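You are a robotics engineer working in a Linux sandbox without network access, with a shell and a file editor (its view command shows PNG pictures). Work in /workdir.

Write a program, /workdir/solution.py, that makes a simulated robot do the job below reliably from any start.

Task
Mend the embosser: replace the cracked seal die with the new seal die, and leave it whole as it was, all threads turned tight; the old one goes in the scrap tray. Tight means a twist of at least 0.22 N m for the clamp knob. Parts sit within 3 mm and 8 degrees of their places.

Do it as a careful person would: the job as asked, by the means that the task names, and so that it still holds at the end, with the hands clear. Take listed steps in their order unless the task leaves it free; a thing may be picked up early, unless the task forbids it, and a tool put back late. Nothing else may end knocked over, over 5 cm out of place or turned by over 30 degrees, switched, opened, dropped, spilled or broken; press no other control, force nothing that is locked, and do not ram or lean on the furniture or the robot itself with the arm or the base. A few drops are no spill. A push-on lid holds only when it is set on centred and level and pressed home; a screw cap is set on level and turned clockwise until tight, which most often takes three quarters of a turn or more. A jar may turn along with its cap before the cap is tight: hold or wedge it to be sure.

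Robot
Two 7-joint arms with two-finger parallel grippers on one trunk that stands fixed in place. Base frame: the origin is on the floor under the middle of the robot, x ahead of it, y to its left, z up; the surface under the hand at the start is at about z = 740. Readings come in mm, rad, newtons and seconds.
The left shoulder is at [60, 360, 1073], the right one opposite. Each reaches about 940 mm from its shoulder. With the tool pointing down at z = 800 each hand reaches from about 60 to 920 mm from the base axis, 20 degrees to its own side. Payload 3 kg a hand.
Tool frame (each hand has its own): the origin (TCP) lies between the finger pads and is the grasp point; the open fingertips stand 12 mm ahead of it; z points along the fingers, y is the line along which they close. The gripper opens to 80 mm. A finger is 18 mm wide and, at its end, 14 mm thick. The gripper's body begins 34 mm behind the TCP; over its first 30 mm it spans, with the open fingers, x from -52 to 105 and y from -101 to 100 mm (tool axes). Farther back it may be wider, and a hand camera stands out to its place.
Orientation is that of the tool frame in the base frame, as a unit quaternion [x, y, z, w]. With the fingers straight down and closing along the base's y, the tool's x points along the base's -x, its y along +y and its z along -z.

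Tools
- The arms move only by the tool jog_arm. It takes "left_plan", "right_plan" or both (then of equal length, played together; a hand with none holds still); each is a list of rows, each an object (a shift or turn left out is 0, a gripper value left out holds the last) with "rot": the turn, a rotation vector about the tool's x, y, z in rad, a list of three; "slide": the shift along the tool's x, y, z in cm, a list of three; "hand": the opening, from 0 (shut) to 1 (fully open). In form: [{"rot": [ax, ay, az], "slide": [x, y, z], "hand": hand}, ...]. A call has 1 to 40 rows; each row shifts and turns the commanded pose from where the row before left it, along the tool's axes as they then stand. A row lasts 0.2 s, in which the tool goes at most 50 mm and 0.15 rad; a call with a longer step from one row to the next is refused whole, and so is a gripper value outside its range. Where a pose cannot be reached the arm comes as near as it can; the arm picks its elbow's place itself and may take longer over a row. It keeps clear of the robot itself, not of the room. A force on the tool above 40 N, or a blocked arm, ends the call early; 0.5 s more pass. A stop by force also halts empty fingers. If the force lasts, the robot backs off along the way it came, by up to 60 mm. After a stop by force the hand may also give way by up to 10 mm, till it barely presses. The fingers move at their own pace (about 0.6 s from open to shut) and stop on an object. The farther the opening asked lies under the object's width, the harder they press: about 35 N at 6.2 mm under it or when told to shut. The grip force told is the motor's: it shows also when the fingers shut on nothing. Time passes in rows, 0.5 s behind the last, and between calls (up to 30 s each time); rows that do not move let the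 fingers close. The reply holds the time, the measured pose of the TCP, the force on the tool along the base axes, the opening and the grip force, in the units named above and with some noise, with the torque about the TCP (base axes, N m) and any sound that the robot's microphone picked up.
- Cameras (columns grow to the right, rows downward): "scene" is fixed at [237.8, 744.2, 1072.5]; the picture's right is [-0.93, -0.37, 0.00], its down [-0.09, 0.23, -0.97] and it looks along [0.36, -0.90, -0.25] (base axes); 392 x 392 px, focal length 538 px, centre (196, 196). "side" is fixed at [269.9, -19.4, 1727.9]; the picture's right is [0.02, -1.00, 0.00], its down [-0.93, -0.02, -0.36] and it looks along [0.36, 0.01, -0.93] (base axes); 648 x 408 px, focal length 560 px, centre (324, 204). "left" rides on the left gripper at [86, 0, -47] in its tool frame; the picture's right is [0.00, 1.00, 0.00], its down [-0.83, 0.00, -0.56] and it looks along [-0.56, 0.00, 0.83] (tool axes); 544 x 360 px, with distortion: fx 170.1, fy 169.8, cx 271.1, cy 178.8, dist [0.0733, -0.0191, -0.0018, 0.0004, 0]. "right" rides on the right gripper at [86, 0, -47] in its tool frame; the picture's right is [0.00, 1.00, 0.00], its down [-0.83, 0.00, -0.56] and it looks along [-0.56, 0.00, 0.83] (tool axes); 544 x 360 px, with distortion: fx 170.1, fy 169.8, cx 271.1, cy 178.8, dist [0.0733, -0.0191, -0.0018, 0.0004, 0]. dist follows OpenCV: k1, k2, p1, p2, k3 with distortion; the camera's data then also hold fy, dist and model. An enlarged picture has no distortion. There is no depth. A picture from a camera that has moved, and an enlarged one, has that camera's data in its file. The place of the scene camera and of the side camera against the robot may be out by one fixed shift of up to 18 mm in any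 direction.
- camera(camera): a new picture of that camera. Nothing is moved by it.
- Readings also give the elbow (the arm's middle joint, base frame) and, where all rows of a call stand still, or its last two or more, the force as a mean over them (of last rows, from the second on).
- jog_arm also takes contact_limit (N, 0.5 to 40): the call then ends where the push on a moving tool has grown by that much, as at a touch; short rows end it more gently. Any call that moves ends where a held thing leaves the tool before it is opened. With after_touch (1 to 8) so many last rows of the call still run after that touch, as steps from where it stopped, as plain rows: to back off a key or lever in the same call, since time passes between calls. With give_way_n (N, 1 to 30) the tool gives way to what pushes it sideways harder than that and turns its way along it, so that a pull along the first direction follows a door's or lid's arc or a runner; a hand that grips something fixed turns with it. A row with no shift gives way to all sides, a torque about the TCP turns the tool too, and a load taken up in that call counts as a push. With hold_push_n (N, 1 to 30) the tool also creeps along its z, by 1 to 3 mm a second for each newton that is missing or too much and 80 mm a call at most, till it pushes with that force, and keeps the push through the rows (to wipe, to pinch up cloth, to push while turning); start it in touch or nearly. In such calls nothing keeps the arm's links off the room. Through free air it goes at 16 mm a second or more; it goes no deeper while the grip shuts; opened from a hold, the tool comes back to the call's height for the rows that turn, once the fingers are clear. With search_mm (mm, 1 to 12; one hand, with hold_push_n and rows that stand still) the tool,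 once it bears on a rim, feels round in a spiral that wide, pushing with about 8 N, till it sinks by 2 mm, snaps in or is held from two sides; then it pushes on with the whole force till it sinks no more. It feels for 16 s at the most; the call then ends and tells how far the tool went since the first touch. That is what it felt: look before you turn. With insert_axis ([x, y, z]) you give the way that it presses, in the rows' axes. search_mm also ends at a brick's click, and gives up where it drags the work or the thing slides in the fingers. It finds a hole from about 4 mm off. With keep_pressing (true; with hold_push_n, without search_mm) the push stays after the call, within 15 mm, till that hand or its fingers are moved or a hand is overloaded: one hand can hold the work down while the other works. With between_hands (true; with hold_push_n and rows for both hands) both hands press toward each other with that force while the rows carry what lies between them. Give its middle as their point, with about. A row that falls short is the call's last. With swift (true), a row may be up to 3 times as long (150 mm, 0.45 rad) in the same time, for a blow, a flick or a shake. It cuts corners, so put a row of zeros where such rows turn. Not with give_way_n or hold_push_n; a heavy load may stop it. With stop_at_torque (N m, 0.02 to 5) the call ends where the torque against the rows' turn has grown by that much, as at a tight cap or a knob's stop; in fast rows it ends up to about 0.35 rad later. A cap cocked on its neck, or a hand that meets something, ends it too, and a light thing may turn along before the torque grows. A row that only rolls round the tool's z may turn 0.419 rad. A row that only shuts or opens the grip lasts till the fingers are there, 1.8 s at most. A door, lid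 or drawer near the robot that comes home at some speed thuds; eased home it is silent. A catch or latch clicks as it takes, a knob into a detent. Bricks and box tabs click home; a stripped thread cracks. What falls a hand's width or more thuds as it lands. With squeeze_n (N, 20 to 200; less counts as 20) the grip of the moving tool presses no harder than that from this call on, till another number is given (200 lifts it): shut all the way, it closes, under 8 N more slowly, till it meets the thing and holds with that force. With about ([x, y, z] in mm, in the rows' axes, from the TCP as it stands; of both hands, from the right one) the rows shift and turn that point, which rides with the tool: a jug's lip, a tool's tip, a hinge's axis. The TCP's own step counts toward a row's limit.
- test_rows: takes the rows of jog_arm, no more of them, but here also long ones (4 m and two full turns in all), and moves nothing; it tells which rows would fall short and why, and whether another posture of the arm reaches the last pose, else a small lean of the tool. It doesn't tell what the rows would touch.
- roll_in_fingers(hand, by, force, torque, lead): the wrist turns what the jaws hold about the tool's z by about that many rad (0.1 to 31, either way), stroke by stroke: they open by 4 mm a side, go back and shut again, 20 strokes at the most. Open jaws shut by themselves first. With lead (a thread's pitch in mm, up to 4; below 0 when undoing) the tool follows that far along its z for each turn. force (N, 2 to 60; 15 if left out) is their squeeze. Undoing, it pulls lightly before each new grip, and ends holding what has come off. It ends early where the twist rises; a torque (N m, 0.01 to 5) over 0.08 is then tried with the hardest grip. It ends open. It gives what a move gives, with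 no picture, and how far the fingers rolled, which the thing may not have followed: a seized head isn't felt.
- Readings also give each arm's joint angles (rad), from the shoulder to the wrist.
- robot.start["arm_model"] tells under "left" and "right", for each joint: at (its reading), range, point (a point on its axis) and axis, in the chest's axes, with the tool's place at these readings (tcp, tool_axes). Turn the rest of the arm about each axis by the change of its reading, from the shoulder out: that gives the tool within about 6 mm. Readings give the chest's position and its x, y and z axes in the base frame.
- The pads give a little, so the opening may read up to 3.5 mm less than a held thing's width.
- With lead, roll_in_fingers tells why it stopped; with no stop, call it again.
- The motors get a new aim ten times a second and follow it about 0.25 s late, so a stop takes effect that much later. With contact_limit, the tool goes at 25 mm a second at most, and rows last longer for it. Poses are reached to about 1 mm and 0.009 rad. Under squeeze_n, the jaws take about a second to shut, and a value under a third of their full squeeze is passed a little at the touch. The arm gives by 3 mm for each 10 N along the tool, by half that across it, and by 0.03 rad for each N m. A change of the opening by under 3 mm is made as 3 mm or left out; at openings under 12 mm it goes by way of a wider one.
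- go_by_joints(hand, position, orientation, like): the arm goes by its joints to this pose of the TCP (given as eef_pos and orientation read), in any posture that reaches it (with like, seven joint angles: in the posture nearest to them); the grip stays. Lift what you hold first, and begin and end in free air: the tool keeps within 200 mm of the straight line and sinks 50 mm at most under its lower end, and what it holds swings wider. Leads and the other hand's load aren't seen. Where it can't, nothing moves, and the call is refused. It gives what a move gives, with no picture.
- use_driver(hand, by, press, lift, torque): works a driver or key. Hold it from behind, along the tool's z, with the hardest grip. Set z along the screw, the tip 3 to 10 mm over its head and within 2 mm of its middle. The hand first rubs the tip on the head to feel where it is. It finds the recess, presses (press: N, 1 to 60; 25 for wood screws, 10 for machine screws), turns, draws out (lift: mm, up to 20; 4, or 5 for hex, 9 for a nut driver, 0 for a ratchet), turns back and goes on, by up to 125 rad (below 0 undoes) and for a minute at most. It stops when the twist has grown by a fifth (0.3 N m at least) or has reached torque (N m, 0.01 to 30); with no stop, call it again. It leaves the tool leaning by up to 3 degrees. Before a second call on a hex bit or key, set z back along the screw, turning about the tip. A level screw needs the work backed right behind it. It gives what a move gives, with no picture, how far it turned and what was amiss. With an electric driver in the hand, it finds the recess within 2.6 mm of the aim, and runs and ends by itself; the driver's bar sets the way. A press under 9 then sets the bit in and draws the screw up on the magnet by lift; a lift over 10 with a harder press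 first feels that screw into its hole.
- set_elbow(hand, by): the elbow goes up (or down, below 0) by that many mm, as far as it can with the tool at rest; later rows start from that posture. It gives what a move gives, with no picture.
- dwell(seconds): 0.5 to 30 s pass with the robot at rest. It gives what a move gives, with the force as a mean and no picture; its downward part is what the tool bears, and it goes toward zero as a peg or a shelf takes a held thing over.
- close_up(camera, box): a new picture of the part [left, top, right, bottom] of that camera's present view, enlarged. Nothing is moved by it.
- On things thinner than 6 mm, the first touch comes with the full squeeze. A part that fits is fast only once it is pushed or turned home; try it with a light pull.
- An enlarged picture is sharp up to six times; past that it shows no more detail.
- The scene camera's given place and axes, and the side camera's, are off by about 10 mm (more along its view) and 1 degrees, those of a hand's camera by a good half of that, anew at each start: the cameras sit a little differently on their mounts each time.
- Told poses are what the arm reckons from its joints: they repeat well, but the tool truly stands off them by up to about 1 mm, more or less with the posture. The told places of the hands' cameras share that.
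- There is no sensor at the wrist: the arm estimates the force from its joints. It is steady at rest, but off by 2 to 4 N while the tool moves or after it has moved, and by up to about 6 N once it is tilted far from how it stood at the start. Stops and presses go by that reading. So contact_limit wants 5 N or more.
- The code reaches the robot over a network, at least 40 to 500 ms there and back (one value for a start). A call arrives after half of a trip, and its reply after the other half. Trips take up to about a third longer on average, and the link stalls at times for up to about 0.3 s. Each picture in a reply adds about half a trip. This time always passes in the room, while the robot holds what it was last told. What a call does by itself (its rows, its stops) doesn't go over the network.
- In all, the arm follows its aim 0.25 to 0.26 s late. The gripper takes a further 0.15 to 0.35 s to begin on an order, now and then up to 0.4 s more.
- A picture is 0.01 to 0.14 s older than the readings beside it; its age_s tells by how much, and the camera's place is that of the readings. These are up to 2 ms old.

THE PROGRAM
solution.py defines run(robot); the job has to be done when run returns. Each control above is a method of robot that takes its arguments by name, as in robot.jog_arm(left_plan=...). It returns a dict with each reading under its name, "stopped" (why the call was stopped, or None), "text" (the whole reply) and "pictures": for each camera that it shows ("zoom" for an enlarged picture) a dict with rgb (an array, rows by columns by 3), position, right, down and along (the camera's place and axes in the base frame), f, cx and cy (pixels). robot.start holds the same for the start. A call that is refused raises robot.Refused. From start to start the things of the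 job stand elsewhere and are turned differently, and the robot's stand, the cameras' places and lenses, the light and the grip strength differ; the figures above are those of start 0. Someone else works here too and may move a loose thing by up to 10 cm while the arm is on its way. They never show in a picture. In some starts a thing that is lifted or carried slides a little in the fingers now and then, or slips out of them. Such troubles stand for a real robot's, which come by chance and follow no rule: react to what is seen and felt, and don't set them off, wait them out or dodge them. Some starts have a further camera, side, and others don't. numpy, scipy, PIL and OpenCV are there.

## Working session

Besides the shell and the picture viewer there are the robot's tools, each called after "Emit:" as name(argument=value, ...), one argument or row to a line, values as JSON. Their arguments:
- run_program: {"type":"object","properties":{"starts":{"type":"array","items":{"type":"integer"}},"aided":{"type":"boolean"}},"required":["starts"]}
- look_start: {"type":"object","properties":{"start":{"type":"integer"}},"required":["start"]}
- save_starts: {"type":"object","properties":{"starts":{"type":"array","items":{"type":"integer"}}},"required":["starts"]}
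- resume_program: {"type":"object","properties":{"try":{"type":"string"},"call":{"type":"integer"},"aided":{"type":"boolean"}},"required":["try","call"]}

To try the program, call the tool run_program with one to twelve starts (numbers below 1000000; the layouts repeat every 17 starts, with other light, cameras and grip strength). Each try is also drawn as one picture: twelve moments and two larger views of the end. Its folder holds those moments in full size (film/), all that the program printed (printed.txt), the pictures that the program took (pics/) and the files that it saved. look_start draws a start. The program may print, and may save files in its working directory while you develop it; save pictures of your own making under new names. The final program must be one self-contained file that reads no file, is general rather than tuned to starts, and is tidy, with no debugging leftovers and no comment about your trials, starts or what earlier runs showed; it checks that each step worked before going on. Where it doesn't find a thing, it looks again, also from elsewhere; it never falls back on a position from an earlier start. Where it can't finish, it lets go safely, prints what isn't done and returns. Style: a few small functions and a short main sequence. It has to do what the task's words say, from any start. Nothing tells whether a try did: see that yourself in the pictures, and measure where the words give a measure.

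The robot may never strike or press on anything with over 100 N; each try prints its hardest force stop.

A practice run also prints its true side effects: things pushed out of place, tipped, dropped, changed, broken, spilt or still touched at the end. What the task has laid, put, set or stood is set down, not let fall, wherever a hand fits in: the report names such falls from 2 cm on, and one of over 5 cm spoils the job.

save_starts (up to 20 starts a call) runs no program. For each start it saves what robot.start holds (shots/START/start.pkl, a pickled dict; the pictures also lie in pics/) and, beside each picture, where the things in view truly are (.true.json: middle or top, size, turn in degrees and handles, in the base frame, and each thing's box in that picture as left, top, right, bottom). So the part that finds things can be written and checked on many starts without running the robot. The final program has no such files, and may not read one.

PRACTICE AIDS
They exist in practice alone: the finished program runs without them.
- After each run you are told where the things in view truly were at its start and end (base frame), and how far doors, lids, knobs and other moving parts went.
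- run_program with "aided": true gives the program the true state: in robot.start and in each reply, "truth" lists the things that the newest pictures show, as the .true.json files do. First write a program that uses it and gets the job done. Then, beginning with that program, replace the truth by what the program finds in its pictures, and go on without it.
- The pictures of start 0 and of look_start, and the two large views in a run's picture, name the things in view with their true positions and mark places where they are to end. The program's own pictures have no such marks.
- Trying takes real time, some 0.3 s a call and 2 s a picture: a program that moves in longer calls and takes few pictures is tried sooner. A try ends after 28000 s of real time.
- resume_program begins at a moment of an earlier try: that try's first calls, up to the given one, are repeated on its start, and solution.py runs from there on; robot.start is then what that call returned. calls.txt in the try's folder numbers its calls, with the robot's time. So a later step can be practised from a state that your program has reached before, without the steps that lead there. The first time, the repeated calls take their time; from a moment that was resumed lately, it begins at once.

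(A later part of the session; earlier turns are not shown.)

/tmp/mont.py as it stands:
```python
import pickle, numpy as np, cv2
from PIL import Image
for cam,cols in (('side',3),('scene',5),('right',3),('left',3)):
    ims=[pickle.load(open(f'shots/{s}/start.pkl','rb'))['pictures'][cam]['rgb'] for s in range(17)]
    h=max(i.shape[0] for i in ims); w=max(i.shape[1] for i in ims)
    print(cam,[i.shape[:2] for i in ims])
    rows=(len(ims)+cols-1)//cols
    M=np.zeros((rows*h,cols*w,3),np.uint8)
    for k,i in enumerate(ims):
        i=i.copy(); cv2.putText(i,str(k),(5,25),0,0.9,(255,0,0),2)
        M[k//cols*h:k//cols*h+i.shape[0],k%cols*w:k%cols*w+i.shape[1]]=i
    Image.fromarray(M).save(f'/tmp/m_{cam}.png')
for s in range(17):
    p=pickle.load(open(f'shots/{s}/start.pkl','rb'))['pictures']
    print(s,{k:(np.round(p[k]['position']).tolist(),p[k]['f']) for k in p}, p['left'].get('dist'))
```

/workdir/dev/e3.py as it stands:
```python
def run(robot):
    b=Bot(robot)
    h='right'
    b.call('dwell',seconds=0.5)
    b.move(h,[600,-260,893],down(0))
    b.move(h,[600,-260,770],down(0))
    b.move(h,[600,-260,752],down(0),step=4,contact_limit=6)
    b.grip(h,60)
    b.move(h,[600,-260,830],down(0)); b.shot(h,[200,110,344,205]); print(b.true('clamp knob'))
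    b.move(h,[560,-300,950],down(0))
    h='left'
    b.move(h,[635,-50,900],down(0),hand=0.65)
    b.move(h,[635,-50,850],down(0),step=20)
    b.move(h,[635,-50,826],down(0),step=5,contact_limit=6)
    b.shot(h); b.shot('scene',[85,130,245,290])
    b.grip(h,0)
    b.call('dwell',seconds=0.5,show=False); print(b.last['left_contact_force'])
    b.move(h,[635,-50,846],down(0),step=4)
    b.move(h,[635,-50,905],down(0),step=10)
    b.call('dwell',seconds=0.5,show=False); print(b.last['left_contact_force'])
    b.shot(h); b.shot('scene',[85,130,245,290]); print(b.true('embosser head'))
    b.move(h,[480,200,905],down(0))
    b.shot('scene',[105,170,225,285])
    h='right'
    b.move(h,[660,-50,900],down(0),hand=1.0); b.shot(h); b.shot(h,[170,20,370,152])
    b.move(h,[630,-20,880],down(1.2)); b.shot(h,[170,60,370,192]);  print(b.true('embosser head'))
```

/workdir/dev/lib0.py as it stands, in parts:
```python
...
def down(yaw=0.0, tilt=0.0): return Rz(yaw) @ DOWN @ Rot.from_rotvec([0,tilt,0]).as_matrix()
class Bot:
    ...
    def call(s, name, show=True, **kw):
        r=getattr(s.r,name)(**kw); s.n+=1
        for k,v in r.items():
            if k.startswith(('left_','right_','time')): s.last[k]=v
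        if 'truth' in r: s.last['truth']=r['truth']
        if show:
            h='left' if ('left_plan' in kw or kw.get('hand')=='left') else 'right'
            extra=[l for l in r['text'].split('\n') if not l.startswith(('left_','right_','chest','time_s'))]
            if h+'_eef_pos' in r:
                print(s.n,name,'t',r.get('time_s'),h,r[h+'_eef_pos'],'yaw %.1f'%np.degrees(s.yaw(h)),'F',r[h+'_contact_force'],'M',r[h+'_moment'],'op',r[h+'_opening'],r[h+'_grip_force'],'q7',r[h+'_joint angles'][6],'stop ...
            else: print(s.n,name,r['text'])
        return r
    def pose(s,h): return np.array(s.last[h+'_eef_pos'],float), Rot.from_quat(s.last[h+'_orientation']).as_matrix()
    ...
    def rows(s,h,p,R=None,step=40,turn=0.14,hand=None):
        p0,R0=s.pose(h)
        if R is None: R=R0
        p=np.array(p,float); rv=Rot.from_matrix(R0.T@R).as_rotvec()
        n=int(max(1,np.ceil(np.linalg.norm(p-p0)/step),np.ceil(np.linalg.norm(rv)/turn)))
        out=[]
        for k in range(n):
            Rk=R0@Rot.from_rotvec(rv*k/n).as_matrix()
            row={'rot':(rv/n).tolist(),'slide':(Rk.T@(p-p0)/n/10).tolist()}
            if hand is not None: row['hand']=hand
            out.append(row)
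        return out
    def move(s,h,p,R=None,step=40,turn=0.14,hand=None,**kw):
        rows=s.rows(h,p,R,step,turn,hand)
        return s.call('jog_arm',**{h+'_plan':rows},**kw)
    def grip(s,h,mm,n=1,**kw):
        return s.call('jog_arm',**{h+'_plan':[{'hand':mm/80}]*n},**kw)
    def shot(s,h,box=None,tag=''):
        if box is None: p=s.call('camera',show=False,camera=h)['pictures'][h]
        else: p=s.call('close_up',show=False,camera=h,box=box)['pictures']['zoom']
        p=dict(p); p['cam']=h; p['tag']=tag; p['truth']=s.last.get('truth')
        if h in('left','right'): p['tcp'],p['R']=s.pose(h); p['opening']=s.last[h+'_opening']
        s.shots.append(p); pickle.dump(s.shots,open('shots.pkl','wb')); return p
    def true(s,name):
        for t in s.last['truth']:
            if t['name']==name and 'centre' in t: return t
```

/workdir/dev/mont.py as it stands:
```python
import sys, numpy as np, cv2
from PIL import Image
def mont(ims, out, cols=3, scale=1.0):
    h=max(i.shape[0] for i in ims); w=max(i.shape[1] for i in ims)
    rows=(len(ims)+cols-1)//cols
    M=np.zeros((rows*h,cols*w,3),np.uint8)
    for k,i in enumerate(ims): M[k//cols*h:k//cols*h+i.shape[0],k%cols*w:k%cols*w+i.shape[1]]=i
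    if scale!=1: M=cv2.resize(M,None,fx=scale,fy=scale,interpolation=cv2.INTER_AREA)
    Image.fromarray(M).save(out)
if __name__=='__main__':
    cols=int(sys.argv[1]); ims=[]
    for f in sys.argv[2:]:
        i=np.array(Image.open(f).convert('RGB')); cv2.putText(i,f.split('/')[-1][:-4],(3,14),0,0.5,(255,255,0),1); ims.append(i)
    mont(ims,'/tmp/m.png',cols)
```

Emit:
resume_program(
  try="runs/004_start0",
  call=22,
  aided=true,
)

```text
start 0: the program crashed; ended at 208 s after 4 calls; force stops 0; side effects: em knob is still touched; picture: runs/005_start0/film.png
truly, at the start (base frame, mm): seal die middle [587.0, -179.0, 748.0], turned 122.0 degrees; embosser head middle [630.0, -50.0, 806.0], turned -90.0 degrees; clamp knob middle [670.0, -50.0, 842.0], turned -90.0 degrees; cracked seal die middle [592.0, -50.0, 768.0], turned -90.0 degrees; scrap tray top [625.0, 230.0, 744.0], turned -90.0 degrees; scrap tray middle [625.0, 230.0, 754.0], turned -90.0 degrees; embosser plunger middle [590.0, -50.0, 815.0], slid to -0.0 (shut 0.0, open 4.0); leaflet middle [938.0, -167.0, 873.0], turned -89.0 degrees
truly, at the end (base frame, mm): seal die middle [587.0, -179.0, 748.0], turned 122.0 degrees; embosser head middle [630.0, -50.0, 806.0], turned -90.0 degrees; clamp knob middle [652.0, -104.0, 885.0], turned 0.0 degrees; cracked seal die middle [592.0, -50.0, 768.0], turned -90.0 degrees; scrap tray top [625.0, 230.0, 744.0], turned -90.0 degrees; embosser plunger middle [590.0, -50.0, 815.0], slid to -0.0 (shut 0.0, open 4.0); leaflet middle [938.0, -167.0, 873.0], turned -89.0 degrees; scrap tray middle [625.0, 230.0, 754.0], turned -90.0 degrees
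truly, parts that move: embosser plunger slides from 0 (shut) to 4 (open) mm: -0 at the start, -0 to -0 on the way, -0 at the end
1 dwell t 205.9 right [669.6, -50.5, 893.1] yaw -119.3 F [1.6, 1.8, -1.8] M [-0.34, 0.29, -0.05] op 37.4 34.6 q7 -3.372 stop None [] []
2 jog_arm t 207.4 right [652.4, -103.4, 894.6] yaw -89.4 F [1.7, 2.9, -1.5] M [-0.48, 0.25, 0.19] op 37.4 34.5 q7 -3.643 stop None ['right hand out of reach, approached as far as the arm can: row 4 (row 4: joint 7 at its end (1 is at the shoulder); short by 4.0 mm and 0.035 rad)', "right joints allow a turn about the tool's z of: [6.283, 0.0]"] []
3 jog_arm t 208.2 right [651.7, -103.8, 893.0] yaw -88.7 F [2.9, 2.4, -0.6] M [-0.3, 0.44, 0.07] op 37.4 34.8 q7 -3.643 stop None ['right hand out of reach, approached as far as the arm can: row 1 (row 1: joint 7 at its end (1 is at the shoulder); short by 16.0 mm and 0.122 rad)', "right joints allow a turn about the tool's z of: [5.76, 0.0]"] []
Traceback (most recent call last):
  File "solution.py", line 56, in run
    b.move(h,[600,-260,752],down(0),step=4,contact_limit=6)
    ~~~~~~^^^^^^^^^^^^^^^^^^^^^^^^^^^^^^^^^^^^^^^^^^^^^^^^^
  File "solution.py", line 38, in move
    return s.call('jog_arm',**{h+'_plan':rows},**kw)
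           ~~~~~~^^^^^^^^^^^^^^^^^^^^^^^^^^^^^^^^^^^
  File "solution.py", line 10, in call
    r=getattr(s.r,name)(**kw); s.n+=1
Refused: the rows must be a list of 1 to 40 entries
```

```bash
cd /workdir; python3 - <<'EOF'
s=open('dev/lib0.py').read()
s=s.replace("""        n=int(max(1,""","""        q7=s.last[h+'_joint angles'][6]
        if abs(rv[2])>0.5 and abs(q7+rv[2]+0.785)>np.pi: rv=rv*(1-2*np.pi/np.linalg.norm(rv))
        n=int(max(1,""")
s=s.replace("""        return s.call('jog_arm',**{h+'_plan':rows},**kw)""","""        for i in range(0,len(rows),40): r=s.call('jog_arm',**{h+'_plan':rows[i:i+40]},**kw)
        return r""")
s=s.replace("'stop',r['stopped'],extra,list(r.get('pictures',[])))","'stop',r['stopped'],[e for e in extra if 'joints allow' not in e])")
open('dev/lib0.py','w').write(s)
EOF
cat dev/lib0.py dev/e3.py > solution.py
```

```text
(no output)
```

Emit:
resume_program(
  try="runs/004_start0",
  call=22,
  aided=true,
)

```text
start 0: the program ran to its end; ended at 243 s after 27 calls; force stops 0; side effects: em head is still touched; picture: runs/006_start0/film.png
truly, at the start (base frame, mm): seal die middle [587.0, -179.0, 748.0], turned 122.0 degrees; embosser head middle [630.0, -50.0, 806.0], turned -90.0 degrees; clamp knob middle [670.0, -50.0, 842.0], turned -90.0 degrees; cracked seal die middle [592.0, -50.0, 768.0], turned -90.0 degrees; scrap tray top [625.0, 230.0, 744.0], turned -90.0 degrees; scrap tray middle [625.0, 230.0, 754.0], turned -90.0 degrees; embosser plunger middle [590.0, -50.0, 815.0], slid to -0.0 (shut 0.0, open 4.0); leaflet middle [938.0, -167.0, 873.0], turned -89.0 degrees
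truly, at the end (base frame, mm): seal die middle [587.0, -179.0, 748.0], turned 122.0 degrees; embosser head middle [475.0, 199.0, 883.0], turned -90.0 degrees; clamp knob middle [600.0, -261.0, 752.0], turned 88.0 degrees; cracked seal die middle [592.0, -50.0, 768.0], turned -90.0 degrees; scrap tray top [625.0, 230.0, 744.0], turned -90.0 degrees; embosser plunger middle [435.0, 199.0, 892.0], slid to -0.0 (shut 0.0, open 4.0); scrap tray middle [625.0, 230.0, 754.0], turned -90.0 degrees; leaflet middle [938.0, -167.0, 873.0], turned -89.0 degrees
truly, parts that move: embosser plunger slides from 0 (shut) to 4 (open) mm: -0 at the start, -0 to -0 on the way, -0 at the end
 q7 0.265 stop None []
4 jog_arm t 216.0 right [600.1, -260.6, 760.2] yaw -0.3 F [2.4, 2.1, 2.4] M [-0.2, 0.47, 0.02] op 37.4 34.5 q7 0.269 stop stopped in row 5 (right hand): the force on the tool changed by as much as was asked; the commanded pose now lies on the row's line, as far along as the tool got ["stopped in row 5 (right hand): the force on the tool changed by as much as was asked; the commanded pose now lies on the row's line, as far along as the tool got"]
5 jog_arm t 217.2 right [600.1, -260.6, 760.2] yaw -0.3 F [2.7, 2.0, 2.0] M [-0.18, 0.47, 0.02] op 60.3 0.0 q7 0.269 stop None []
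6 jog_arm t 218.3 right [599.7, -260.1, 829.2] yaw 0.2 F [0.9, 1.9, -1.2] M [-0.17, 0.07, 0.03] op 60.3 0.1 q7 0.241 stop None []
{'name': 'clamp knob', 'centre': [600.0, -261.0, 752.0], 'size': [38.0, 38.0, 24.0], 'yaw': 88.0, 'tilt': 0, 'foot_top_z': [740.0, 764.0]}
8 jog_arm t 220.0 right [560.3, -299.8, 951.1] yaw 0.2 F [1.7, 2.2, -1.9] M [-0.29, 0.28, 0.06] op 60.3 0.0 q7 0.113 stop None []
9 jog_arm t 222.2 left [633.7, -50.4, 900.3] yaw -0.0 F [-1.0, -1.1, -0.1] M [0.19, 0.08, -0.05] op 51.9 0.0 q7 0.703 stop None []
10 jog_arm t 223.5 left [635.9, -49.5, 849.4] yaw -0.0 F [0.5, -0.8, -0.4] M [0.25, 0.22, -0.02] op 51.9 0.0 q7 0.707 stop None []
11 jog_arm t 225.1 left [634.7, -50.1, 826.8] yaw -0.0 F [0.4, -1.0, 0.4] M [0.2, 0.0, 0.08] op 51.9 0.2 q7 0.712 stop None []
14 jog_arm t 227.3 left [634.9, -49.9, 826.1] yaw -0.1 F [-0.2, -0.7, 1.0] M [0.24, -0.1, 0.17] op 27.9 34.5 q7 0.714 stop None []
[0.3, -1.3, 0.6]
16 jog_arm t 230.1 left [635.0, -50.1, 845.8] yaw 0.0 F [1.6, 0.1, -5.4] M [0.06, 0.16, -0.18] op 27.9 35.1 q7 0.705 stop None []
17 jog_arm t 232.0 left [635.0, -50.1, 905.9] yaw -0.0 F [0.1, -0.5, -5.8] M [0.14, -0.01, -0.22] op 27.9 35.8 q7 0.698 stop None []
[0.0, -0.3, -5.8]
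{'name': 'embosser head', 'centre': [630.0, -50.0, 885.0], 'size': [36.0, 116.0, 52.0], 'yaw': -90.0, 'tilt': 0, 'foot_top_z': [859.0, 912.0]}
21 jog_arm t 236.5 left [479.5, 199.6, 903.2] yaw -0.1 F [0.6, -0.4, -5.3] M [0.12, 0.16, -0.01] op 27.9 35.3 q7 0.36 stop None []
23 jog_arm t 239.6 right [661.0, -51.6, 900.6] yaw 0.1 F [2.0, 0.9, -2.1] M [-0.32, 0.35, -0.01] op 80.1 0.0 q7 0.553 stop None []
26 jog_arm t 243.2 right [630.8, -18.6, 880.1] yaw 68.5 F [1.7, -0.1, -1.4] M [-0.4, 0.19, 0.05] op 80.1 0.0 q7 -0.466 stop None []
{'name': 'embosser head', 'centre': [475.0, 199.0, 883.0], 'size': [36.0, 116.0, 52.0], 'yaw': -90.0, 'tilt': 1, 'foot_top_z': [856.0, 910.0]}
```

```bash
cd /workdir; python3 dev/mont.py 3 $(ls runs/006_start0/pics/0*.png | grep -v 000_ | tail -9)
```

```text
(no output)
```

View /tmp/m.png

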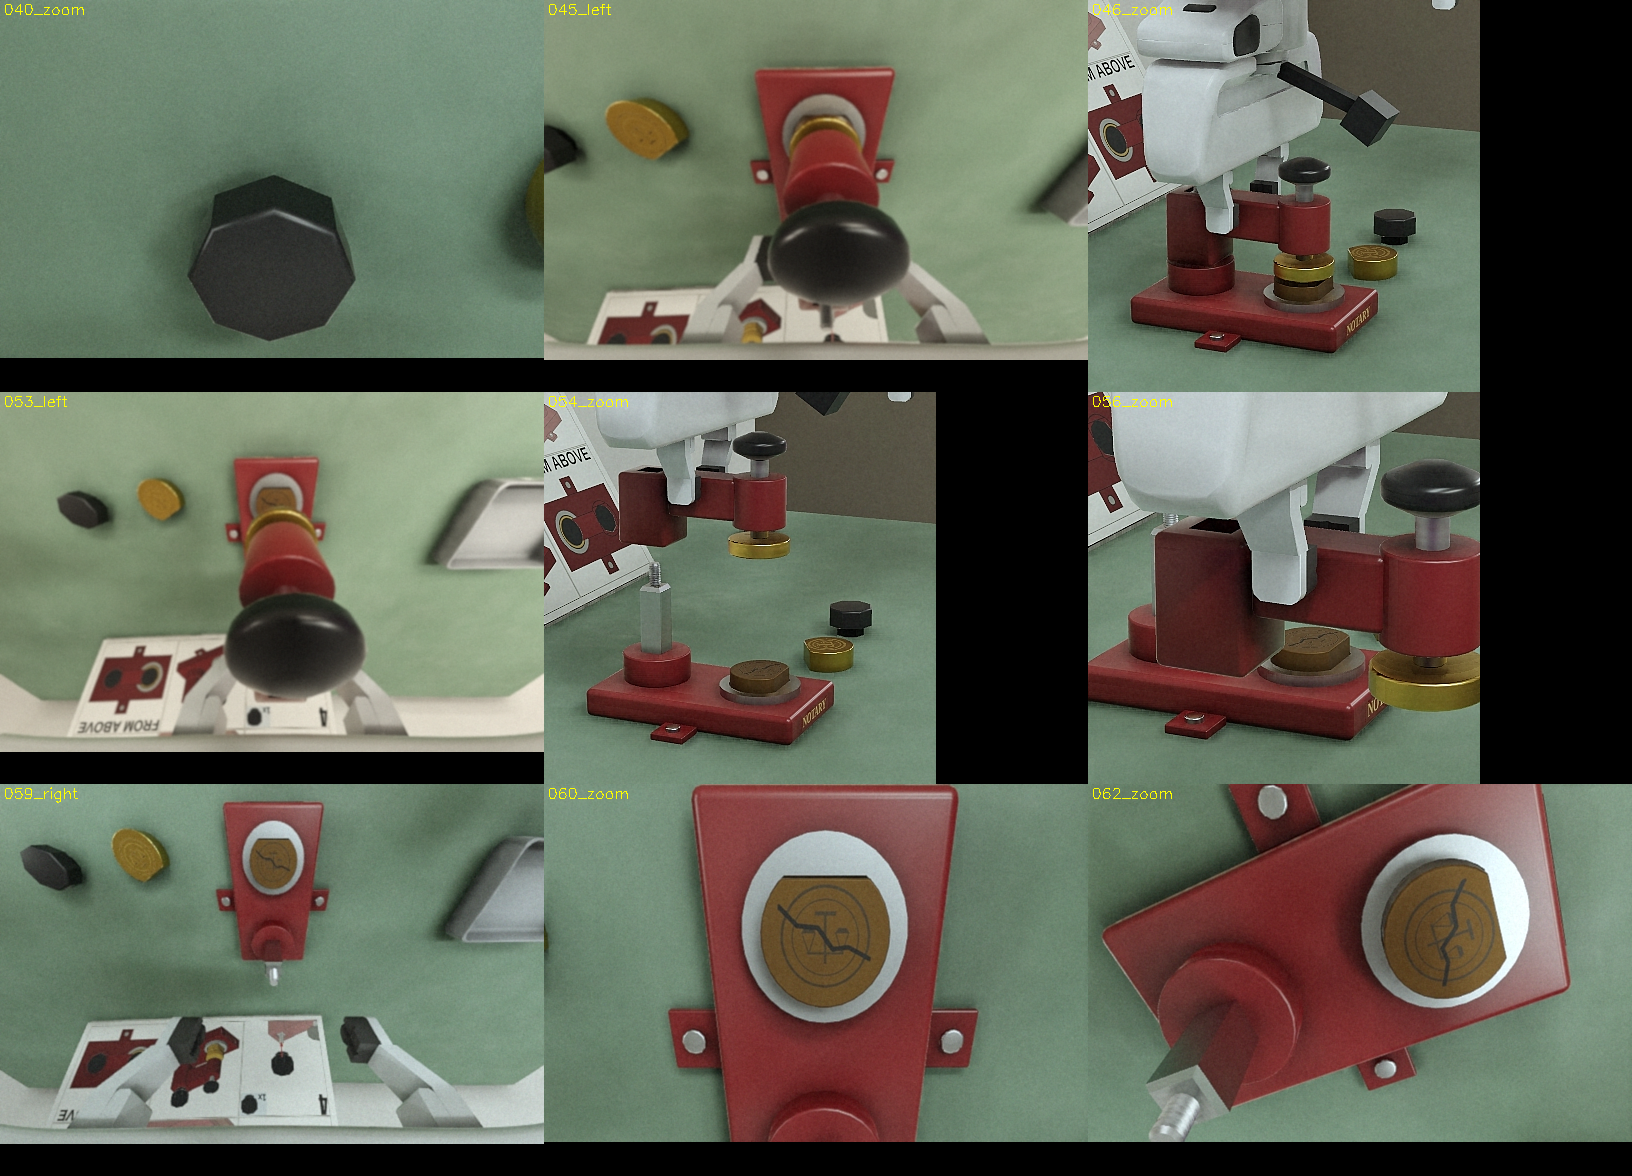

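```bash
cd /workdir; tail -3 runs/006_start0/calls.txt; cat > dev/e4.py <<'EOF'
def run(robot):
    b=Bot(robot)
    b.call('dwell',seconds=0.5,show=False)
    h='left'
    b.move(h,[440,230,805],down(0))
    b.move(h,[440,230,780],down(0),step=4,contact_limit=6)
    b.grip(h,55)
    b.move(h,[440,230,900],down(0)); b.shot(h); print(b.true('embosser head'))
    b.move(h,[400,330,1000],down(0))
    h='right'
    b.move(h,[590,-50,860],down(0),hand=0.72)
    b.move(h,[590,-50,795],down(0))
    b.move(h,[590,-50,770],down(0),step=4,contact_limit=6)
    p,R=b.pose(h)
    b.move(h,[590,-50,p[2]+1.5],down(0))
    b.grip(h,0); b.shot(h,[200,170,344,265])
    b.move(h,[590,-50,800],down(0),step=4)
    b.move(h,[590,-50,870],down(0)); b.shot(h,[170,130,370,262]);  print(b.true('cracked seal die'))
    b.move(h,[625,230,870],down(0)); b.shot(h)
    b.move(h,[625,230,780],down(0))
    b.move(h,[625,230,750],down(0),step=4,contact_limit=6)
    b.grip(h,55)
    b.move(h,[625,230,880],down(0)); b.shot(h);  print(b.true('cracked seal die'))
    b.move(h,[650,-50,880],down(0),hand=1); b.shot(h,[200,30,344,125])
    b.move(h,[590,-50,820],down(0)); b.shot(h,[170,110,370,242])
    b.move(h,[590,-50,880],down(0))
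    b.move(h,[660,-179,860],down(0)); b.shot(h,[200,0,344,95])
EOF
cat dev/lib0.py dev/e4.py > solution.py
```

```text
47 239.9 s close_up
48 243.2 s jog_arm
49 243.3 s close_up
```

Emit:
resume_program(
  try="runs/006_start0",
  call=49,
  aided=true,
)

```text
start 0: the program ran to its end; ended at 278 s after 31 calls; force stops 5, the hardest at 54 N; side effects: none; picture: runs/007_start0/film.png
truly, at the start (base frame, mm): seal die middle [587.0, -179.0, 748.0], turned 122.0 degrees; embosser head middle [630.0, -50.0, 806.0], turned -90.0 degrees; clamp knob middle [670.0, -50.0, 842.0], turned -90.0 degrees; cracked seal die middle [592.0, -50.0, 768.0], turned -90.0 degrees; scrap tray top [625.0, 230.0, 744.0], turned -90.0 degrees; scrap tray middle [625.0, 230.0, 754.0], turned -90.0 degrees; embosser plunger middle [590.0, -50.0, 815.0], slid to -0.0 (shut 0.0, open 4.0); leaflet middle [938.0, -167.0, 873.0], turned -89.0 degrees
truly, at the end (base frame, mm): seal die middle [587.0, -179.0, 748.0], turned 122.0 degrees; embosser head middle [435.0, 230.0, 766.0], turned -90.0 degrees; clamp knob middle [600.0, -261.0, 752.0], turned 88.0 degrees; cracked seal die middle [592.0, -50.0, 768.0], turned -90.0 degrees; scrap tray top [625.0, 230.0, 744.0], turned -90.0 degrees; embosser plunger middle [395.0, 230.0, 775.0], slid to -0.0 (shut 0.0, open 4.0); leaflet middle [938.0, -167.0, 873.0], turned -89.0 degrees; scrap tray middle [625.0, 230.0, 754.0], turned -90.0 degrees
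truly, parts that move: embosser plunger slides from 0 (shut) to 4 (open) mm: -0 at the start, -0 to -0 on the way, -0 at the end
mmanded pose is now the measured one']
20 jog_arm t 268.3 right [590.0, -49.9, 774.6] yaw -1.5 F [3.0, 1.1, -0.2] M [-0.93, 0.22, -0.32] op 55.9 35.2 q7 0.663 stop stopped in row 2 (right hand): the force on the tool changed by as much as was asked; the commanded pose now lies on the row's line, as far along as the tool got ['stops so far: 4, the hardest at 54 N', "stopped in row 2 (right hand): the force on the tool changed by as much as was asked; the commanded pose now lies on the row's line, as far along as the tool got"]
21 jog_arm t 269.4 right [590.0, -49.9, 774.7] yaw -1.5 F [2.4, 1.2, -0.2] M [-0.94, 0.2, -0.36] op 55.9 34.3 q7 0.665 stop stopped in row 2 (right hand): the force on the tool changed by as much as was asked; the commanded pose now lies on the row's line, as far along as the tool got ['stops so far: 4, the hardest at 54 N', "stopped in row 2 (right hand): the force on the tool changed by as much as was asked; the commanded pose now lies on the row's line, as far along as the tool got"]
22 jog_arm t 270.8 right [589.9, -49.9, 774.8] yaw -1.4 F [2.4, 1.5, 0.1] M [-0.54, 0.24, -0.48] op 56.1 21.2 q7 0.658 stop None ['stops so far: 4, the hardest at 54 N']
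23 jog_arm t 271.8 right [590.5, -49.8, 774.5] yaw -2.0 F [1.0, -1.3, 1.4] M [-0.01, 0.09, 0.03] op 56.1 3.4 q7 0.665 stop stopped in row 2 (right hand): the force on the tool passed its limit at 47 N (the readings are from after the stop); the commanded pose is now the measured one ['stops so far: 5, the hardest at 54 N', 'stopped in row 2 (right hand): the force on the tool passed its limit at 47 N (the readings are from after the stop); the commanded pose is now the measured one']
{'name': 'cracked seal die', 'centre': [592.0, -50.0, 768.0], 'size': [42.0, 37.0, 16.0], 'yaw': -90.0, 'tilt': 0, 'foot_top_z': [760.0, 776.0]}
25 jog_arm t 273.6 right [650.6, -48.9, 879.5] yaw 0.0 F [-0.8, 1.1, -0.2] M [-0.12, -0.09, -0.01] op 80.1 0.1 q7 0.56 stop None ['stops so far: 5, the hardest at 54 N']
27 jog_arm t 275.1 right [590.0, -50.1, 820.3] yaw -0.1 F [2.3, 1.6, 0.3] M [-0.26, 0.4, 0.07] op 80.1 0.1 q7 0.621 stop None ['stops so far: 5, the hardest at 54 N']
29 jog_arm t 276.4 right [589.4, -49.6, 879.3] yaw -0.0 F [2.1, 1.4, -0.1] M [-0.25, 0.35, 0.0] op 80.1 0.1 q7 0.614 stop None ['stops so far: 5, the hardest at 54 N']
30 jog_arm t 278.0 right [660.6, -179.1, 859.7] yaw 0.1 F [1.0, 2.5, 0.8] M [-0.51, 0.2, 0.03] op 80.1 0.0 q7 0.347 stop None ['stops so far: 5, the hardest at 54 N']
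```

```bash
cd /workdir; cut -c1-250 runs/007_start0/printed.txt | head -16; cat runs/007_start0/calls.txt | sed -n 56,66p
```

```text
2 jog_arm t 246.6 left [440.1, 230.3, 804.9] yaw 0.3 F [0.3, -0.4, -5.5] M [0.1, -0.09, -0.03] op 27.9 34.9 q7 0.403 stop None []
3 jog_arm t 248.6 left [440.0, 230.3, 787.3] yaw -0.1 F [1.2, 0.2, -4.0] M [0.2, 0.16, 0.02] op 27.9 35.1 q7 0.417 stop stopped in row 7 (left hand): the force on the tool changed by as much as was asked; the commanded pose now lies on the row's line
4 jog_arm t 249.8 left [440.1, 230.3, 787.4] yaw -0.1 F [1.2, 0.8, 0.9] M [0.0, 0.25, 0.04] op 55.0 0.0 q7 0.417 stop None []
5 jog_arm t 251.2 left [440.5, 231.0, 899.8] yaw -0.1 F [1.8, -0.5, -0.8] M [0.08, 0.18, 0.0] op 55.0 0.0 q7 0.286 stop None []
{'name': 'embosser head', 'centre': [435.0, 230.0, 766.0], 'size': [36.0, 116.0, 52.0], 'yaw': -90.0, 'tilt': 0, 'foot_top_z': [740.0, 792.0]}
7 jog_arm t 252.9 left [399.4, 329.9, 999.7] yaw 0.2 F [0.8, -1.5, -1.2] M [0.27, 0.26, -0.02] op 55.0 0.1 q7 0.084 stop None []
8 jog_arm t 255.6 right [590.1, -49.7, 860.8] yaw -0.1 F [2.7, 1.2, 0.4] M [-0.37, 0.47, 0.05] op 58.1 0.2 q7 0.618 stop None []
9 jog_arm t 256.6 right [589.6, -49.9, 794.6] yaw -0.0 F [1.4, 0.4, 1.2] M [-0.27, 0.24, 0.11] op 58.1 0.1 q7 0.637 stop None []
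10 jog_arm t 259.0 right [591.0, -50.3, 772.6] yaw -0.0 F [-0.3, 1.1, 1.2] M [-0.21, 0.01, 0.09] op 58.1 0.1 q7 0.651 stop stopped in row 7 (right hand): the force on the tool changed by as much as was asked; the commanded pose now lies on the row's 
11 jog_arm t 259.8 right [589.6, -49.9, 773.9] yaw -0.0 F [0.4, -1.5, 0.2] M [0.08, 0.01, 0.09] op 58.1 0.1 q7 0.642 stop None []
12 jog_arm t 261.5 right [589.7, -50.2, 774.0] yaw -0.0 F [-0.9, -2.2, 0.4] M [0.97, 0.02, 0.36] op 55.9 35.2 q7 0.642 stop None []
14 jog_arm t 263.7 right [589.6, -50.2, 774.2] yaw -0.0 F [5.5, 0.6, -1.4] M [-0.86, 0.01, -0.35] op 56.1 35.0 q7 0.644 stop stopped in row 6 (right hand): the force on the tool passed its limit at 52 N (the readings are from after the stop); the com
15 jog_arm t 264.7 right [589.2, -50.2, 774.9] yaw -0.0 F [4.3, 0.2, -2.3] M [1.16, 0.21, 0.44] op 55.9 34.8 q7 0.646 stop stopped in row 2 (right hand): the force on the tool passed its limit at 50 N (the readings are from after the stop); the comma
{'name': 'cracked seal die', 'centre': [592.0, -50.0, 768.0], 'size': [42.0, 37.0, 16.0], 'yaw': -90.0, 'tilt': 0, 'foot_top_z': [760.0, 776.0]}
17 jog_arm t 266.0 right [589.5, -50.0, 775.2] yaw -0.7 F [2.4, 0.2, -1.8] M [-0.97, 0.28, -0.35] op 55.9 35.1 q7 0.648 stop stopped in row 2 (right hand): the force on the tool passed its limit at 54 N (the readings are from after the stop); the com
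19 jog_arm t 267.2 right [590.0, -49.9, 774.7] yaw -1.5 F [1.5, -0.3, 0.7] M [-0.9, 0.21, -0.31] op 55.9 34.6 q7 0.663 stop stopped in row 2 (right hand): the force on the tool passed its limit at 52 N (the readings are from after the stop); the comm
56 252.9 s jog_arm
57 255.6 s jog_arm
58 256.6 s jog_arm
59 259.0 s jog_arm
60 259.8 s jog_arm
61 261.5 s jog_arm
62 261.7 s close_up
63 263.7 s jog_arm
64 264.7 s jog_arm
65 264.8 s close_up
66 266.0 s jog_arm
```

```bash
cd /workdir; cat > dev/e4.py <<'EOF'
def run(robot):
    b=Bot(robot)
    b.call('dwell',seconds=0.5,show=False)
    h='right'
    b.grip(h,50)
    b.move(h,[590,-50,770],down(0),step=4,contact_limit=6)
    p,R=b.pose(h)
    b.move(h,[590,-50,p[2]+1.5],down(0))
    b.grip(h,0); b.shot(h,[200,170,344,265])
    b.move(h,[590,-50,800],down(0),step=4)
    b.move(h,[590,-50,870],down(0)); b.shot(h,[170,130,370,262]);  print(b.true('cracked seal die'))
    b.move(h,[625,230,870],down(0)); b.shot(h)
    b.move(h,[625,230,780],down(0))
    b.move(h,[625,230,750],down(0),step=4,contact_limit=6)
    b.grip(h,55)
    b.move(h,[625,230,880],down(0)); b.shot(h);  print(b.true('cracked seal die'))
    b.move(h,[650,-50,880],down(0),hand=1); b.shot(h,[200,30,344,125])
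    b.move(h,[590,-50,820],down(0)); b.shot(h,[170,110,370,242])
    b.move(h,[590,-50,880],down(0))
    b.move(h,[660,-179,860],down(0)); b.shot(h,[200,0,344,95])
EOF
sed -i "s/'stop',r\['stopped'\],\[e for e in extra if 'joints allow' not in e\])/'stop',(r['stopped'] or '')[:110],[e[:150] for e in extra if 'joints allow' not in e and e!=r['stopped'] and 'stops so far' not in e])/" dev/lib0.py
cat dev/lib0.py dev/e4.py > solution.py
```

```text
(no output)
```

Emit:
resume_program(
  try="runs/007_start0",
  call=58,
  aided=true,
)

```text
start 0: the program ran to its end; ended at 283 s after 23 calls; force stops 0; side effects: none; picture: runs/008_start0/film.png
truly, at the start (base frame, mm): seal die middle [587.0, -179.0, 748.0], turned 122.0 degrees; embosser head middle [630.0, -50.0, 806.0], turned -90.0 degrees; clamp knob middle [670.0, -50.0, 842.0], turned -90.0 degrees; cracked seal die middle [592.0, -50.0, 768.0], turned -90.0 degrees; scrap tray top [625.0, 230.0, 744.0], turned -90.0 degrees; scrap tray middle [625.0, 230.0, 754.0], turned -90.0 degrees; embosser plunger middle [590.0, -50.0, 815.0], slid to -0.0 (shut 0.0, open 4.0); leaflet middle [938.0, -167.0, 873.0], turned -89.0 degrees
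truly, at the end (base frame, mm): seal die middle [587.0, -179.0, 748.0], turned 122.0 degrees; embosser head middle [435.0, 230.0, 766.0], turned -90.0 degrees; clamp knob middle [600.0, -261.0, 752.0], turned 88.0 degrees; cracked seal die middle [624.0, 221.0, 752.0], turned -90.0 degrees; scrap tray top [625.0, 230.0, 744.0], turned -90.0 degrees; embosser plunger middle [395.0, 230.0, 775.0], slid to -0.0 (shut 0.0, open 4.0); leaflet middle [938.0, -167.0, 873.0], turned -89.0 degrees; scrap tray middle [625.0, 230.0, 754.0], turned -90.0 degrees
truly, parts that move: embosser plunger slides from 0 (shut) to 4 (open) mm: -0 at the start, -0 to -0 on the way, -0 at the end
 changed by as much as was asked; the commanded pose now l []
4 jog_arm t 261.9 right [589.7, -50.0, 779.4] yaw -0.0 F [2.0, 1.6, -0.1] M [-0.29, 0.17, -0.03] op 49.9 0.1 q7 0.648 stop  []
5 jog_arm t 263.7 right [589.6, -50.1, 779.5] yaw -0.0 F [2.0, 1.7, 0.0] M [-0.33, 0.18, -0.04] op 41.1 34.7 q7 0.648 stop  []
7 jog_arm t 265.8 right [590.4, -50.8, 800.2] yaw -0.0 F [1.0, 1.0, -3.3] M [-0.12, 0.22, -0.11] op 41.1 34.8 q7 0.628 stop  []
8 jog_arm t 266.8 right [589.6, -48.9, 869.0] yaw 0.1 F [3.3, 1.6, -3.1] M [-0.35, 0.39, -0.13] op 41.1 34.5 q7 0.618 stop  []
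{'name': 'cracked seal die', 'centre': [593.0, -49.0, 858.0], 'size': [42.0, 37.0, 16.0], 'yaw': -90.0, 'tilt': 0, 'foot_top_z': [850.0, 866.0]}
10 jog_arm t 269.6 right [623.2, 218.6, 871.1] yaw 0.0 F [1.1, -0.7, -2.2] M [-0.16, 0.19, -0.01] op 41.1 34.4 q7 0.834 stop  ['right hand out of reach, approached as far as the arm can: row 8 (row 8: the arm is stretched; short by 11.0 mm and 0.0 rad)']
12 jog_arm t 270.9 right [622.0, 220.7, 842.1] yaw 0.0 F [0.9, 2.0, -2.5] M [-0.35, 0.13, 0.11] op 41.1 34.8 q7 0.826 stop  ['right hand out of reach, approached as far as the arm can: row 2 (row 2: the arm is stretched; short by 31.0 mm and 0.0 rad)']
13 jog_arm t 272.7 right [620.9, 221.7, 826.2] yaw 0.0 F [2.0, 2.3, -1.1] M [-0.33, 0.21, 0.04] op 41.1 35.0 q7 0.822 stop  ['right hand out of reach, approached as far as the arm can: row 5 (row 5: the arm is stretched; short by 5.0 mm and 0.0 rad)']
14 jog_arm t 273.8 right [621.1, 221.4, 826.4] yaw 0.0 F [1.8, 0.8, -1.2] M [-0.13, 0.3, -0.02] op 55.2 0.0 q7 0.82 stop  []
15 jog_arm t 274.6 right [621.1, 222.4, 844.0] yaw 0.0 F [2.5, 1.2, -0.9] M [-0.35, 0.5, -0.03] op 55.2 0.0 q7 0.824 stop  ['right hand out of reach, approached as far as the arm can: row 1 (row 1: the arm is stretched; short by 10.0 mm and 0.0 rad)']
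{'name': 'cracked seal die', 'centre': [624.0, 221.0, 752.0], 'size': [42.0, 37.0, 16.0], 'yaw': -90.0, 'tilt': 0, 'foot_top_z': [744.0, 760.0]}
17 jog_arm t 278.1 right [649.4, -49.1, 880.5] yaw 0.2 F [2.2, 0.8, 0.7] M [-0.3, 0.3, -0.02] op 80.1 0.0 q7 0.503 stop  []
19 jog_arm t 280.3 right [590.4, -51.0, 819.9] yaw -0.2 F [0.4, 2.0, 0.3] M [-0.38, 0.18, 0.06] op 80.1 0.0 q7 0.56 stop  []
21 jog_arm t 281.5 right [589.9, -49.6, 879.8] yaw 0.2 F [0.8, 2.2, -0.8] M [-0.6, 0.15, 0.04] op 80.1 0.0 q7 0.55 stop  []
22 jog_arm t 283.0 right [659.4, -179.1, 860.8] yaw -0.2 F [1.1, 2.3, -1.0] M [-0.46, 0.23, -0.07] op 80.1 0.0 q7 0.298 stop  []
```

```bash
cd /workdir; head -3 runs/008_start0/printed.txt | cut -c1-200; python3 dev/mont.py 3 $(ls runs/008_start0/pics/0*.png | grep -v 000_ | tail -7 | sed -n '1,2p;4,7p'); tail -2 runs/008_start0/calls.txt
```

```text
2 jog_arm t 259.0 right [589.7, -50.4, 794.4] yaw -0.0 F [1.3, 1.4, 0.6] M [-0.38, 0.23, 0.12] op 49.9 0.1 q7 0.637 stop  []
3 jog_arm t 261.1 right [590.5, -49.8, 778.7] yaw -0.0 F [1.7, 2.3, -0.3] M [-0.37, 0.11, 0.01] op 49.9 0.0 q7 0.646 stop stopped in row 7 (right hand): the force on the tool changed by as much as was
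4 jog_arm t 261.9 right [589.7, -50.0, 779.4] yaw -0.0 F [2.0, 1.6, -0.1] M [-0.29, 0.17, -0.03] op 49.9 0.1 q7 0.648 stop  []
80 283.0 s jog_arm
81 283.1 s close_up
```

View /tmp/m.png

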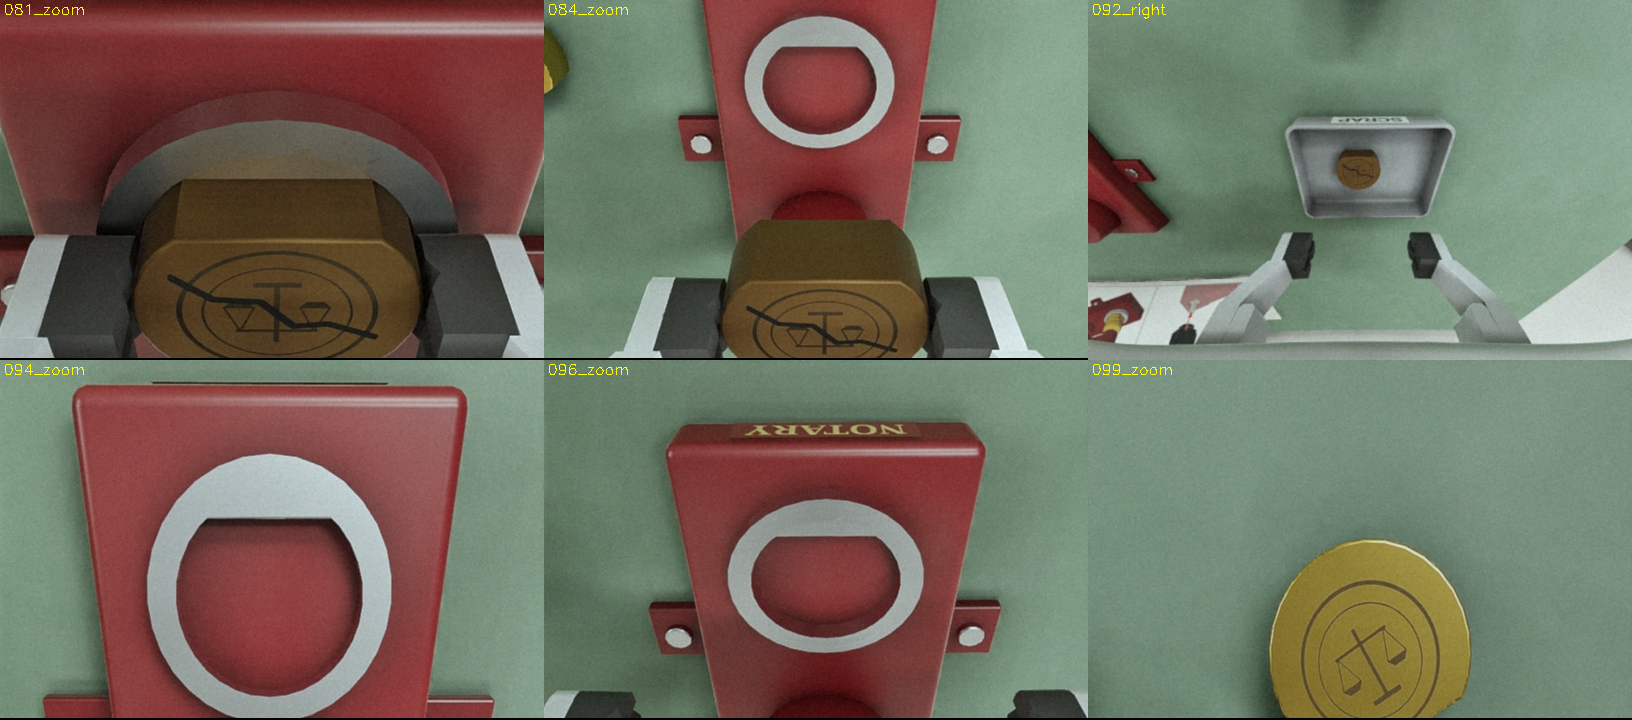

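```bash
cd /workdir; cat > dev/e5.py <<'EOF'
def run(robot):
    b=Bot(robot)
    b.call('dwell',seconds=0.5,show=False)
    h='right'
    a=np.radians(32); c=np.array([587,-179,0])+2.3*np.array([np.cos(a),np.sin(a),0])
    b.move(h,c+[0,0,860],down(a+np.pi),hand=0.7)
    b.move(h,c+[0,0,780],down(a+np.pi))
    b.move(h,c+[0,0,758.5],down(a+np.pi),step=8)
    b.grip(h,0)
    b.move(h,c+[0,0,860],down(a+np.pi))
    b.move(h,[590,-50,860],down(0)); b.shot(h,[170,130,370,262]); print(b.true('seal die'))
    b.move(h,[591.5,-51,792],down(0.04))
    b.move(h,[591.5,-51,775],down(0.04),step=3,contact_limit=6)
    b.call('jog_arm',right_plan=[{}]*5,hold_push_n=12,search_mm=4); b.shot(h,[170,130,370,262]); print(b.true('seal die'))
    b.grip(h,52)
    p,R=b.pose(h)
    b.move(h,p+[0,0,60],R); b.shot(h,[200,100,344,195]); print(b.true('seal die'))
    b.move(h,[500,-300,950],down(0))
    h='left'
    b.move(h,[440,230,880],down(0),hand=0.6)
    b.move(h,[440,230,800],down(0))
    b.move(h,[440,230,778],down(0),step=4,contact_limit=6)
    b.grip(h,0); b.shot(h)
    b.move(h,[440,230,905],down(0))
    b.move(h,[635,-50,905],down(0));b.shot(h); print(b.true('embosser head'))
    b.move(h,[636.5,-48.5,880],down(0.02),step=10)
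    b.move(h,[636.5,-48.5,812],down(0.02),step=4,contact_limit=6)
    b.call('jog_arm',left_plan=[{}]*5,hold_push_n=12,search_mm=4); b.shot('scene',[85,130,245,290]); print(b.true('embosser head'))
EOF
cat dev/lib0.py dev/e5.py > solution.py
```

```text
(no output)
```

Emit:
resume_program(
  try="runs/008_start0",
  call=81,
  aided=true,
)

```text
start 0: the program ran to its end; ended at 336 s after 28 calls; force stops 0; side effects: em head is still touched; picture: runs/009_start0/film.png
truly, at the start (base frame, mm): seal die middle [587.0, -179.0, 748.0], turned 122.0 degrees; embosser head middle [630.0, -50.0, 806.0], turned -90.0 degrees; clamp knob middle [670.0, -50.0, 842.0], turned -90.0 degrees; cracked seal die middle [592.0, -50.0, 768.0], turned -90.0 degrees; scrap tray top [625.0, 230.0, 744.0], turned -90.0 degrees; scrap tray middle [625.0, 230.0, 754.0], turned -90.0 degrees; embosser plunger middle [590.0, -50.0, 815.0], slid to -0.0 (shut 0.0, open 4.0); leaflet middle [938.0, -167.0, 873.0], turned -89.0 degrees
truly, at the end (base frame, mm): seal die middle [592.0, -51.0, 768.0], turned -91.0 degrees; embosser head middle [624.0, -49.0, 844.0], turned -90.0 degrees; clamp knob middle [600.0, -261.0, 752.0], turned 88.0 degrees; cracked seal die middle [624.0, 221.0, 752.0], turned -90.0 degrees; scrap tray top [625.0, 230.0, 744.0], turned -90.0 degrees; embosser plunger middle [583.0, -49.0, 845.0], slid to -0.0 (shut 0.0, open 4.0); scrap tray middle [625.0, 230.0, 754.0], turned -90.0 degrees; leaflet middle [938.0, -167.0, 873.0], turned -89.0 degrees
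truly, parts that move: embosser plunger slides from 0 (shut) to 4 (open) mm: -0 at the start, -0 to -0 on the way, -0 at the end
yaw 2.1 F [2.8, 0.3, 2.5] M [-0.09, 0.43, 0.07] op 40.9 34.3 q7 0.494 stop stopped in row 5 (right hand): it sank and bears again, or is held from two sides; the commanded pose is now t ['the right tool went since the first touch: [-1.7, 0.8, -5.7]']
{'name': 'seal die', 'centre': [592.0, -51.0, 769.0], 'size': [42.0, 37.0, 16.0], 'yaw': -92.0, 'tilt': 2, 'foot_top_z': [760.0, 777.0]}
13 jog_arm t 309.7 right [589.9, -50.3, 778.6] yaw 2.1 F [3.2, 1.1, 1.5] M [-0.24, 0.43, 0.05] op 51.9 0.1 q7 0.494 stop  []
14 jog_arm t 310.7 right [590.1, -50.5, 837.8] yaw 2.1 F [2.4, 1.5, -1.2] M [-0.27, 0.19, -0.02] op 51.9 0.0 q7 0.494 stop  []
{'name': 'seal die', 'centre': [592.0, -51.0, 768.0], 'size': [42.0, 37.0, 16.0], 'yaw': -91.0, 'tilt': 0, 'foot_top_z': [760.0, 776.0]}
16 jog_arm t 313.3 right [499.8, -300.0, 951.1] yaw 0.1 F [1.9, 1.7, -0.1] M [-0.33, 0.27, -0.1] op 51.9 0.0 q7 0.157 stop  []
17 jog_arm t 314.9 left [440.0, 231.0, 880.4] yaw -0.1 F [-0.3, -0.9, 0.7] M [0.09, 0.16, 0.06] op 48.0 0.2 q7 0.314 stop  []
18 jog_arm t 316.2 left [440.2, 229.6, 799.1] yaw -0.1 F [-0.7, -0.8, 1.8] M [0.17, -0.02, 0.16] op 48.0 0.2 q7 0.415 stop  []
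19 jog_arm t 318.1 left [440.5, 229.8, 778.8] yaw 0.3 F [-0.2, -2.0, 1.6] M [0.26, 0.01, 0.18] op 48.0 0.0 q7 0.447 stop  []
20 jog_arm t 319.8 left [440.0, 230.7, 778.8] yaw 0.3 F [-1.2, -1.9, 3.6] M [0.22, 0.38, 0.14] op 27.9 34.7 q7 0.447 stop  []
22 jog_arm t 321.6 left [440.4, 229.3, 905.3] yaw -0.1 F [0.7, -0.3, -5.9] M [0.05, -0.04, -0.09] op 27.9 35.0 q7 0.3 stop  []
23 jog_arm t 324.2 left [635.1, -50.5, 903.4] yaw -0.2 F [0.3, 0.5, -6.1] M [-0.01, 0.07, 0.04] op 27.9 34.9 q7 0.719 stop  []
{'name': 'embosser head', 'centre': [630.0, -50.0, 892.0], 'size': [36.0, 116.0, 52.0], 'yaw': -90.0, 'tilt': 0, 'foot_top_z': [866.0, 918.0]}
25 jog_arm t 325.7 left [636.3, -48.2, 881.2] yaw 1.1 F [0.4, 0.3, -4.2] M [0.03, -0.09, 0.08] op 27.9 35.1 q7 0.742 stop  []
26 jog_arm t 327.6 left [637.2, -48.4, 866.8] yaw 1.3 F [0.0, 0.3, -3.1] M [0.02, -0.14, 0.1] op 27.9 35.0 q7 0.744 stop stopped in row 6 (left hand): the force on the tool changed by as much as was asked; the commanded pose now li []
27 jog_arm t 335.8 left [626.2, -48.7, 857.9] yaw 0.5 F [1.1, -6.1, 1.5] M [-0.14, 0.23, -0.19] op 27.9 34.7 q7 0.737 stop  ['the left tool went since the first touch: [-11.2, -0.1, -8.5]']
{'name': 'embosser head', 'centre': [624.0, -49.0, 844.0], 'size': [36.0, 116.0, 52.0], 'yaw': -90.0, 'tilt': 13, 'foot_top_z': [806.0, 883.0]}
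```

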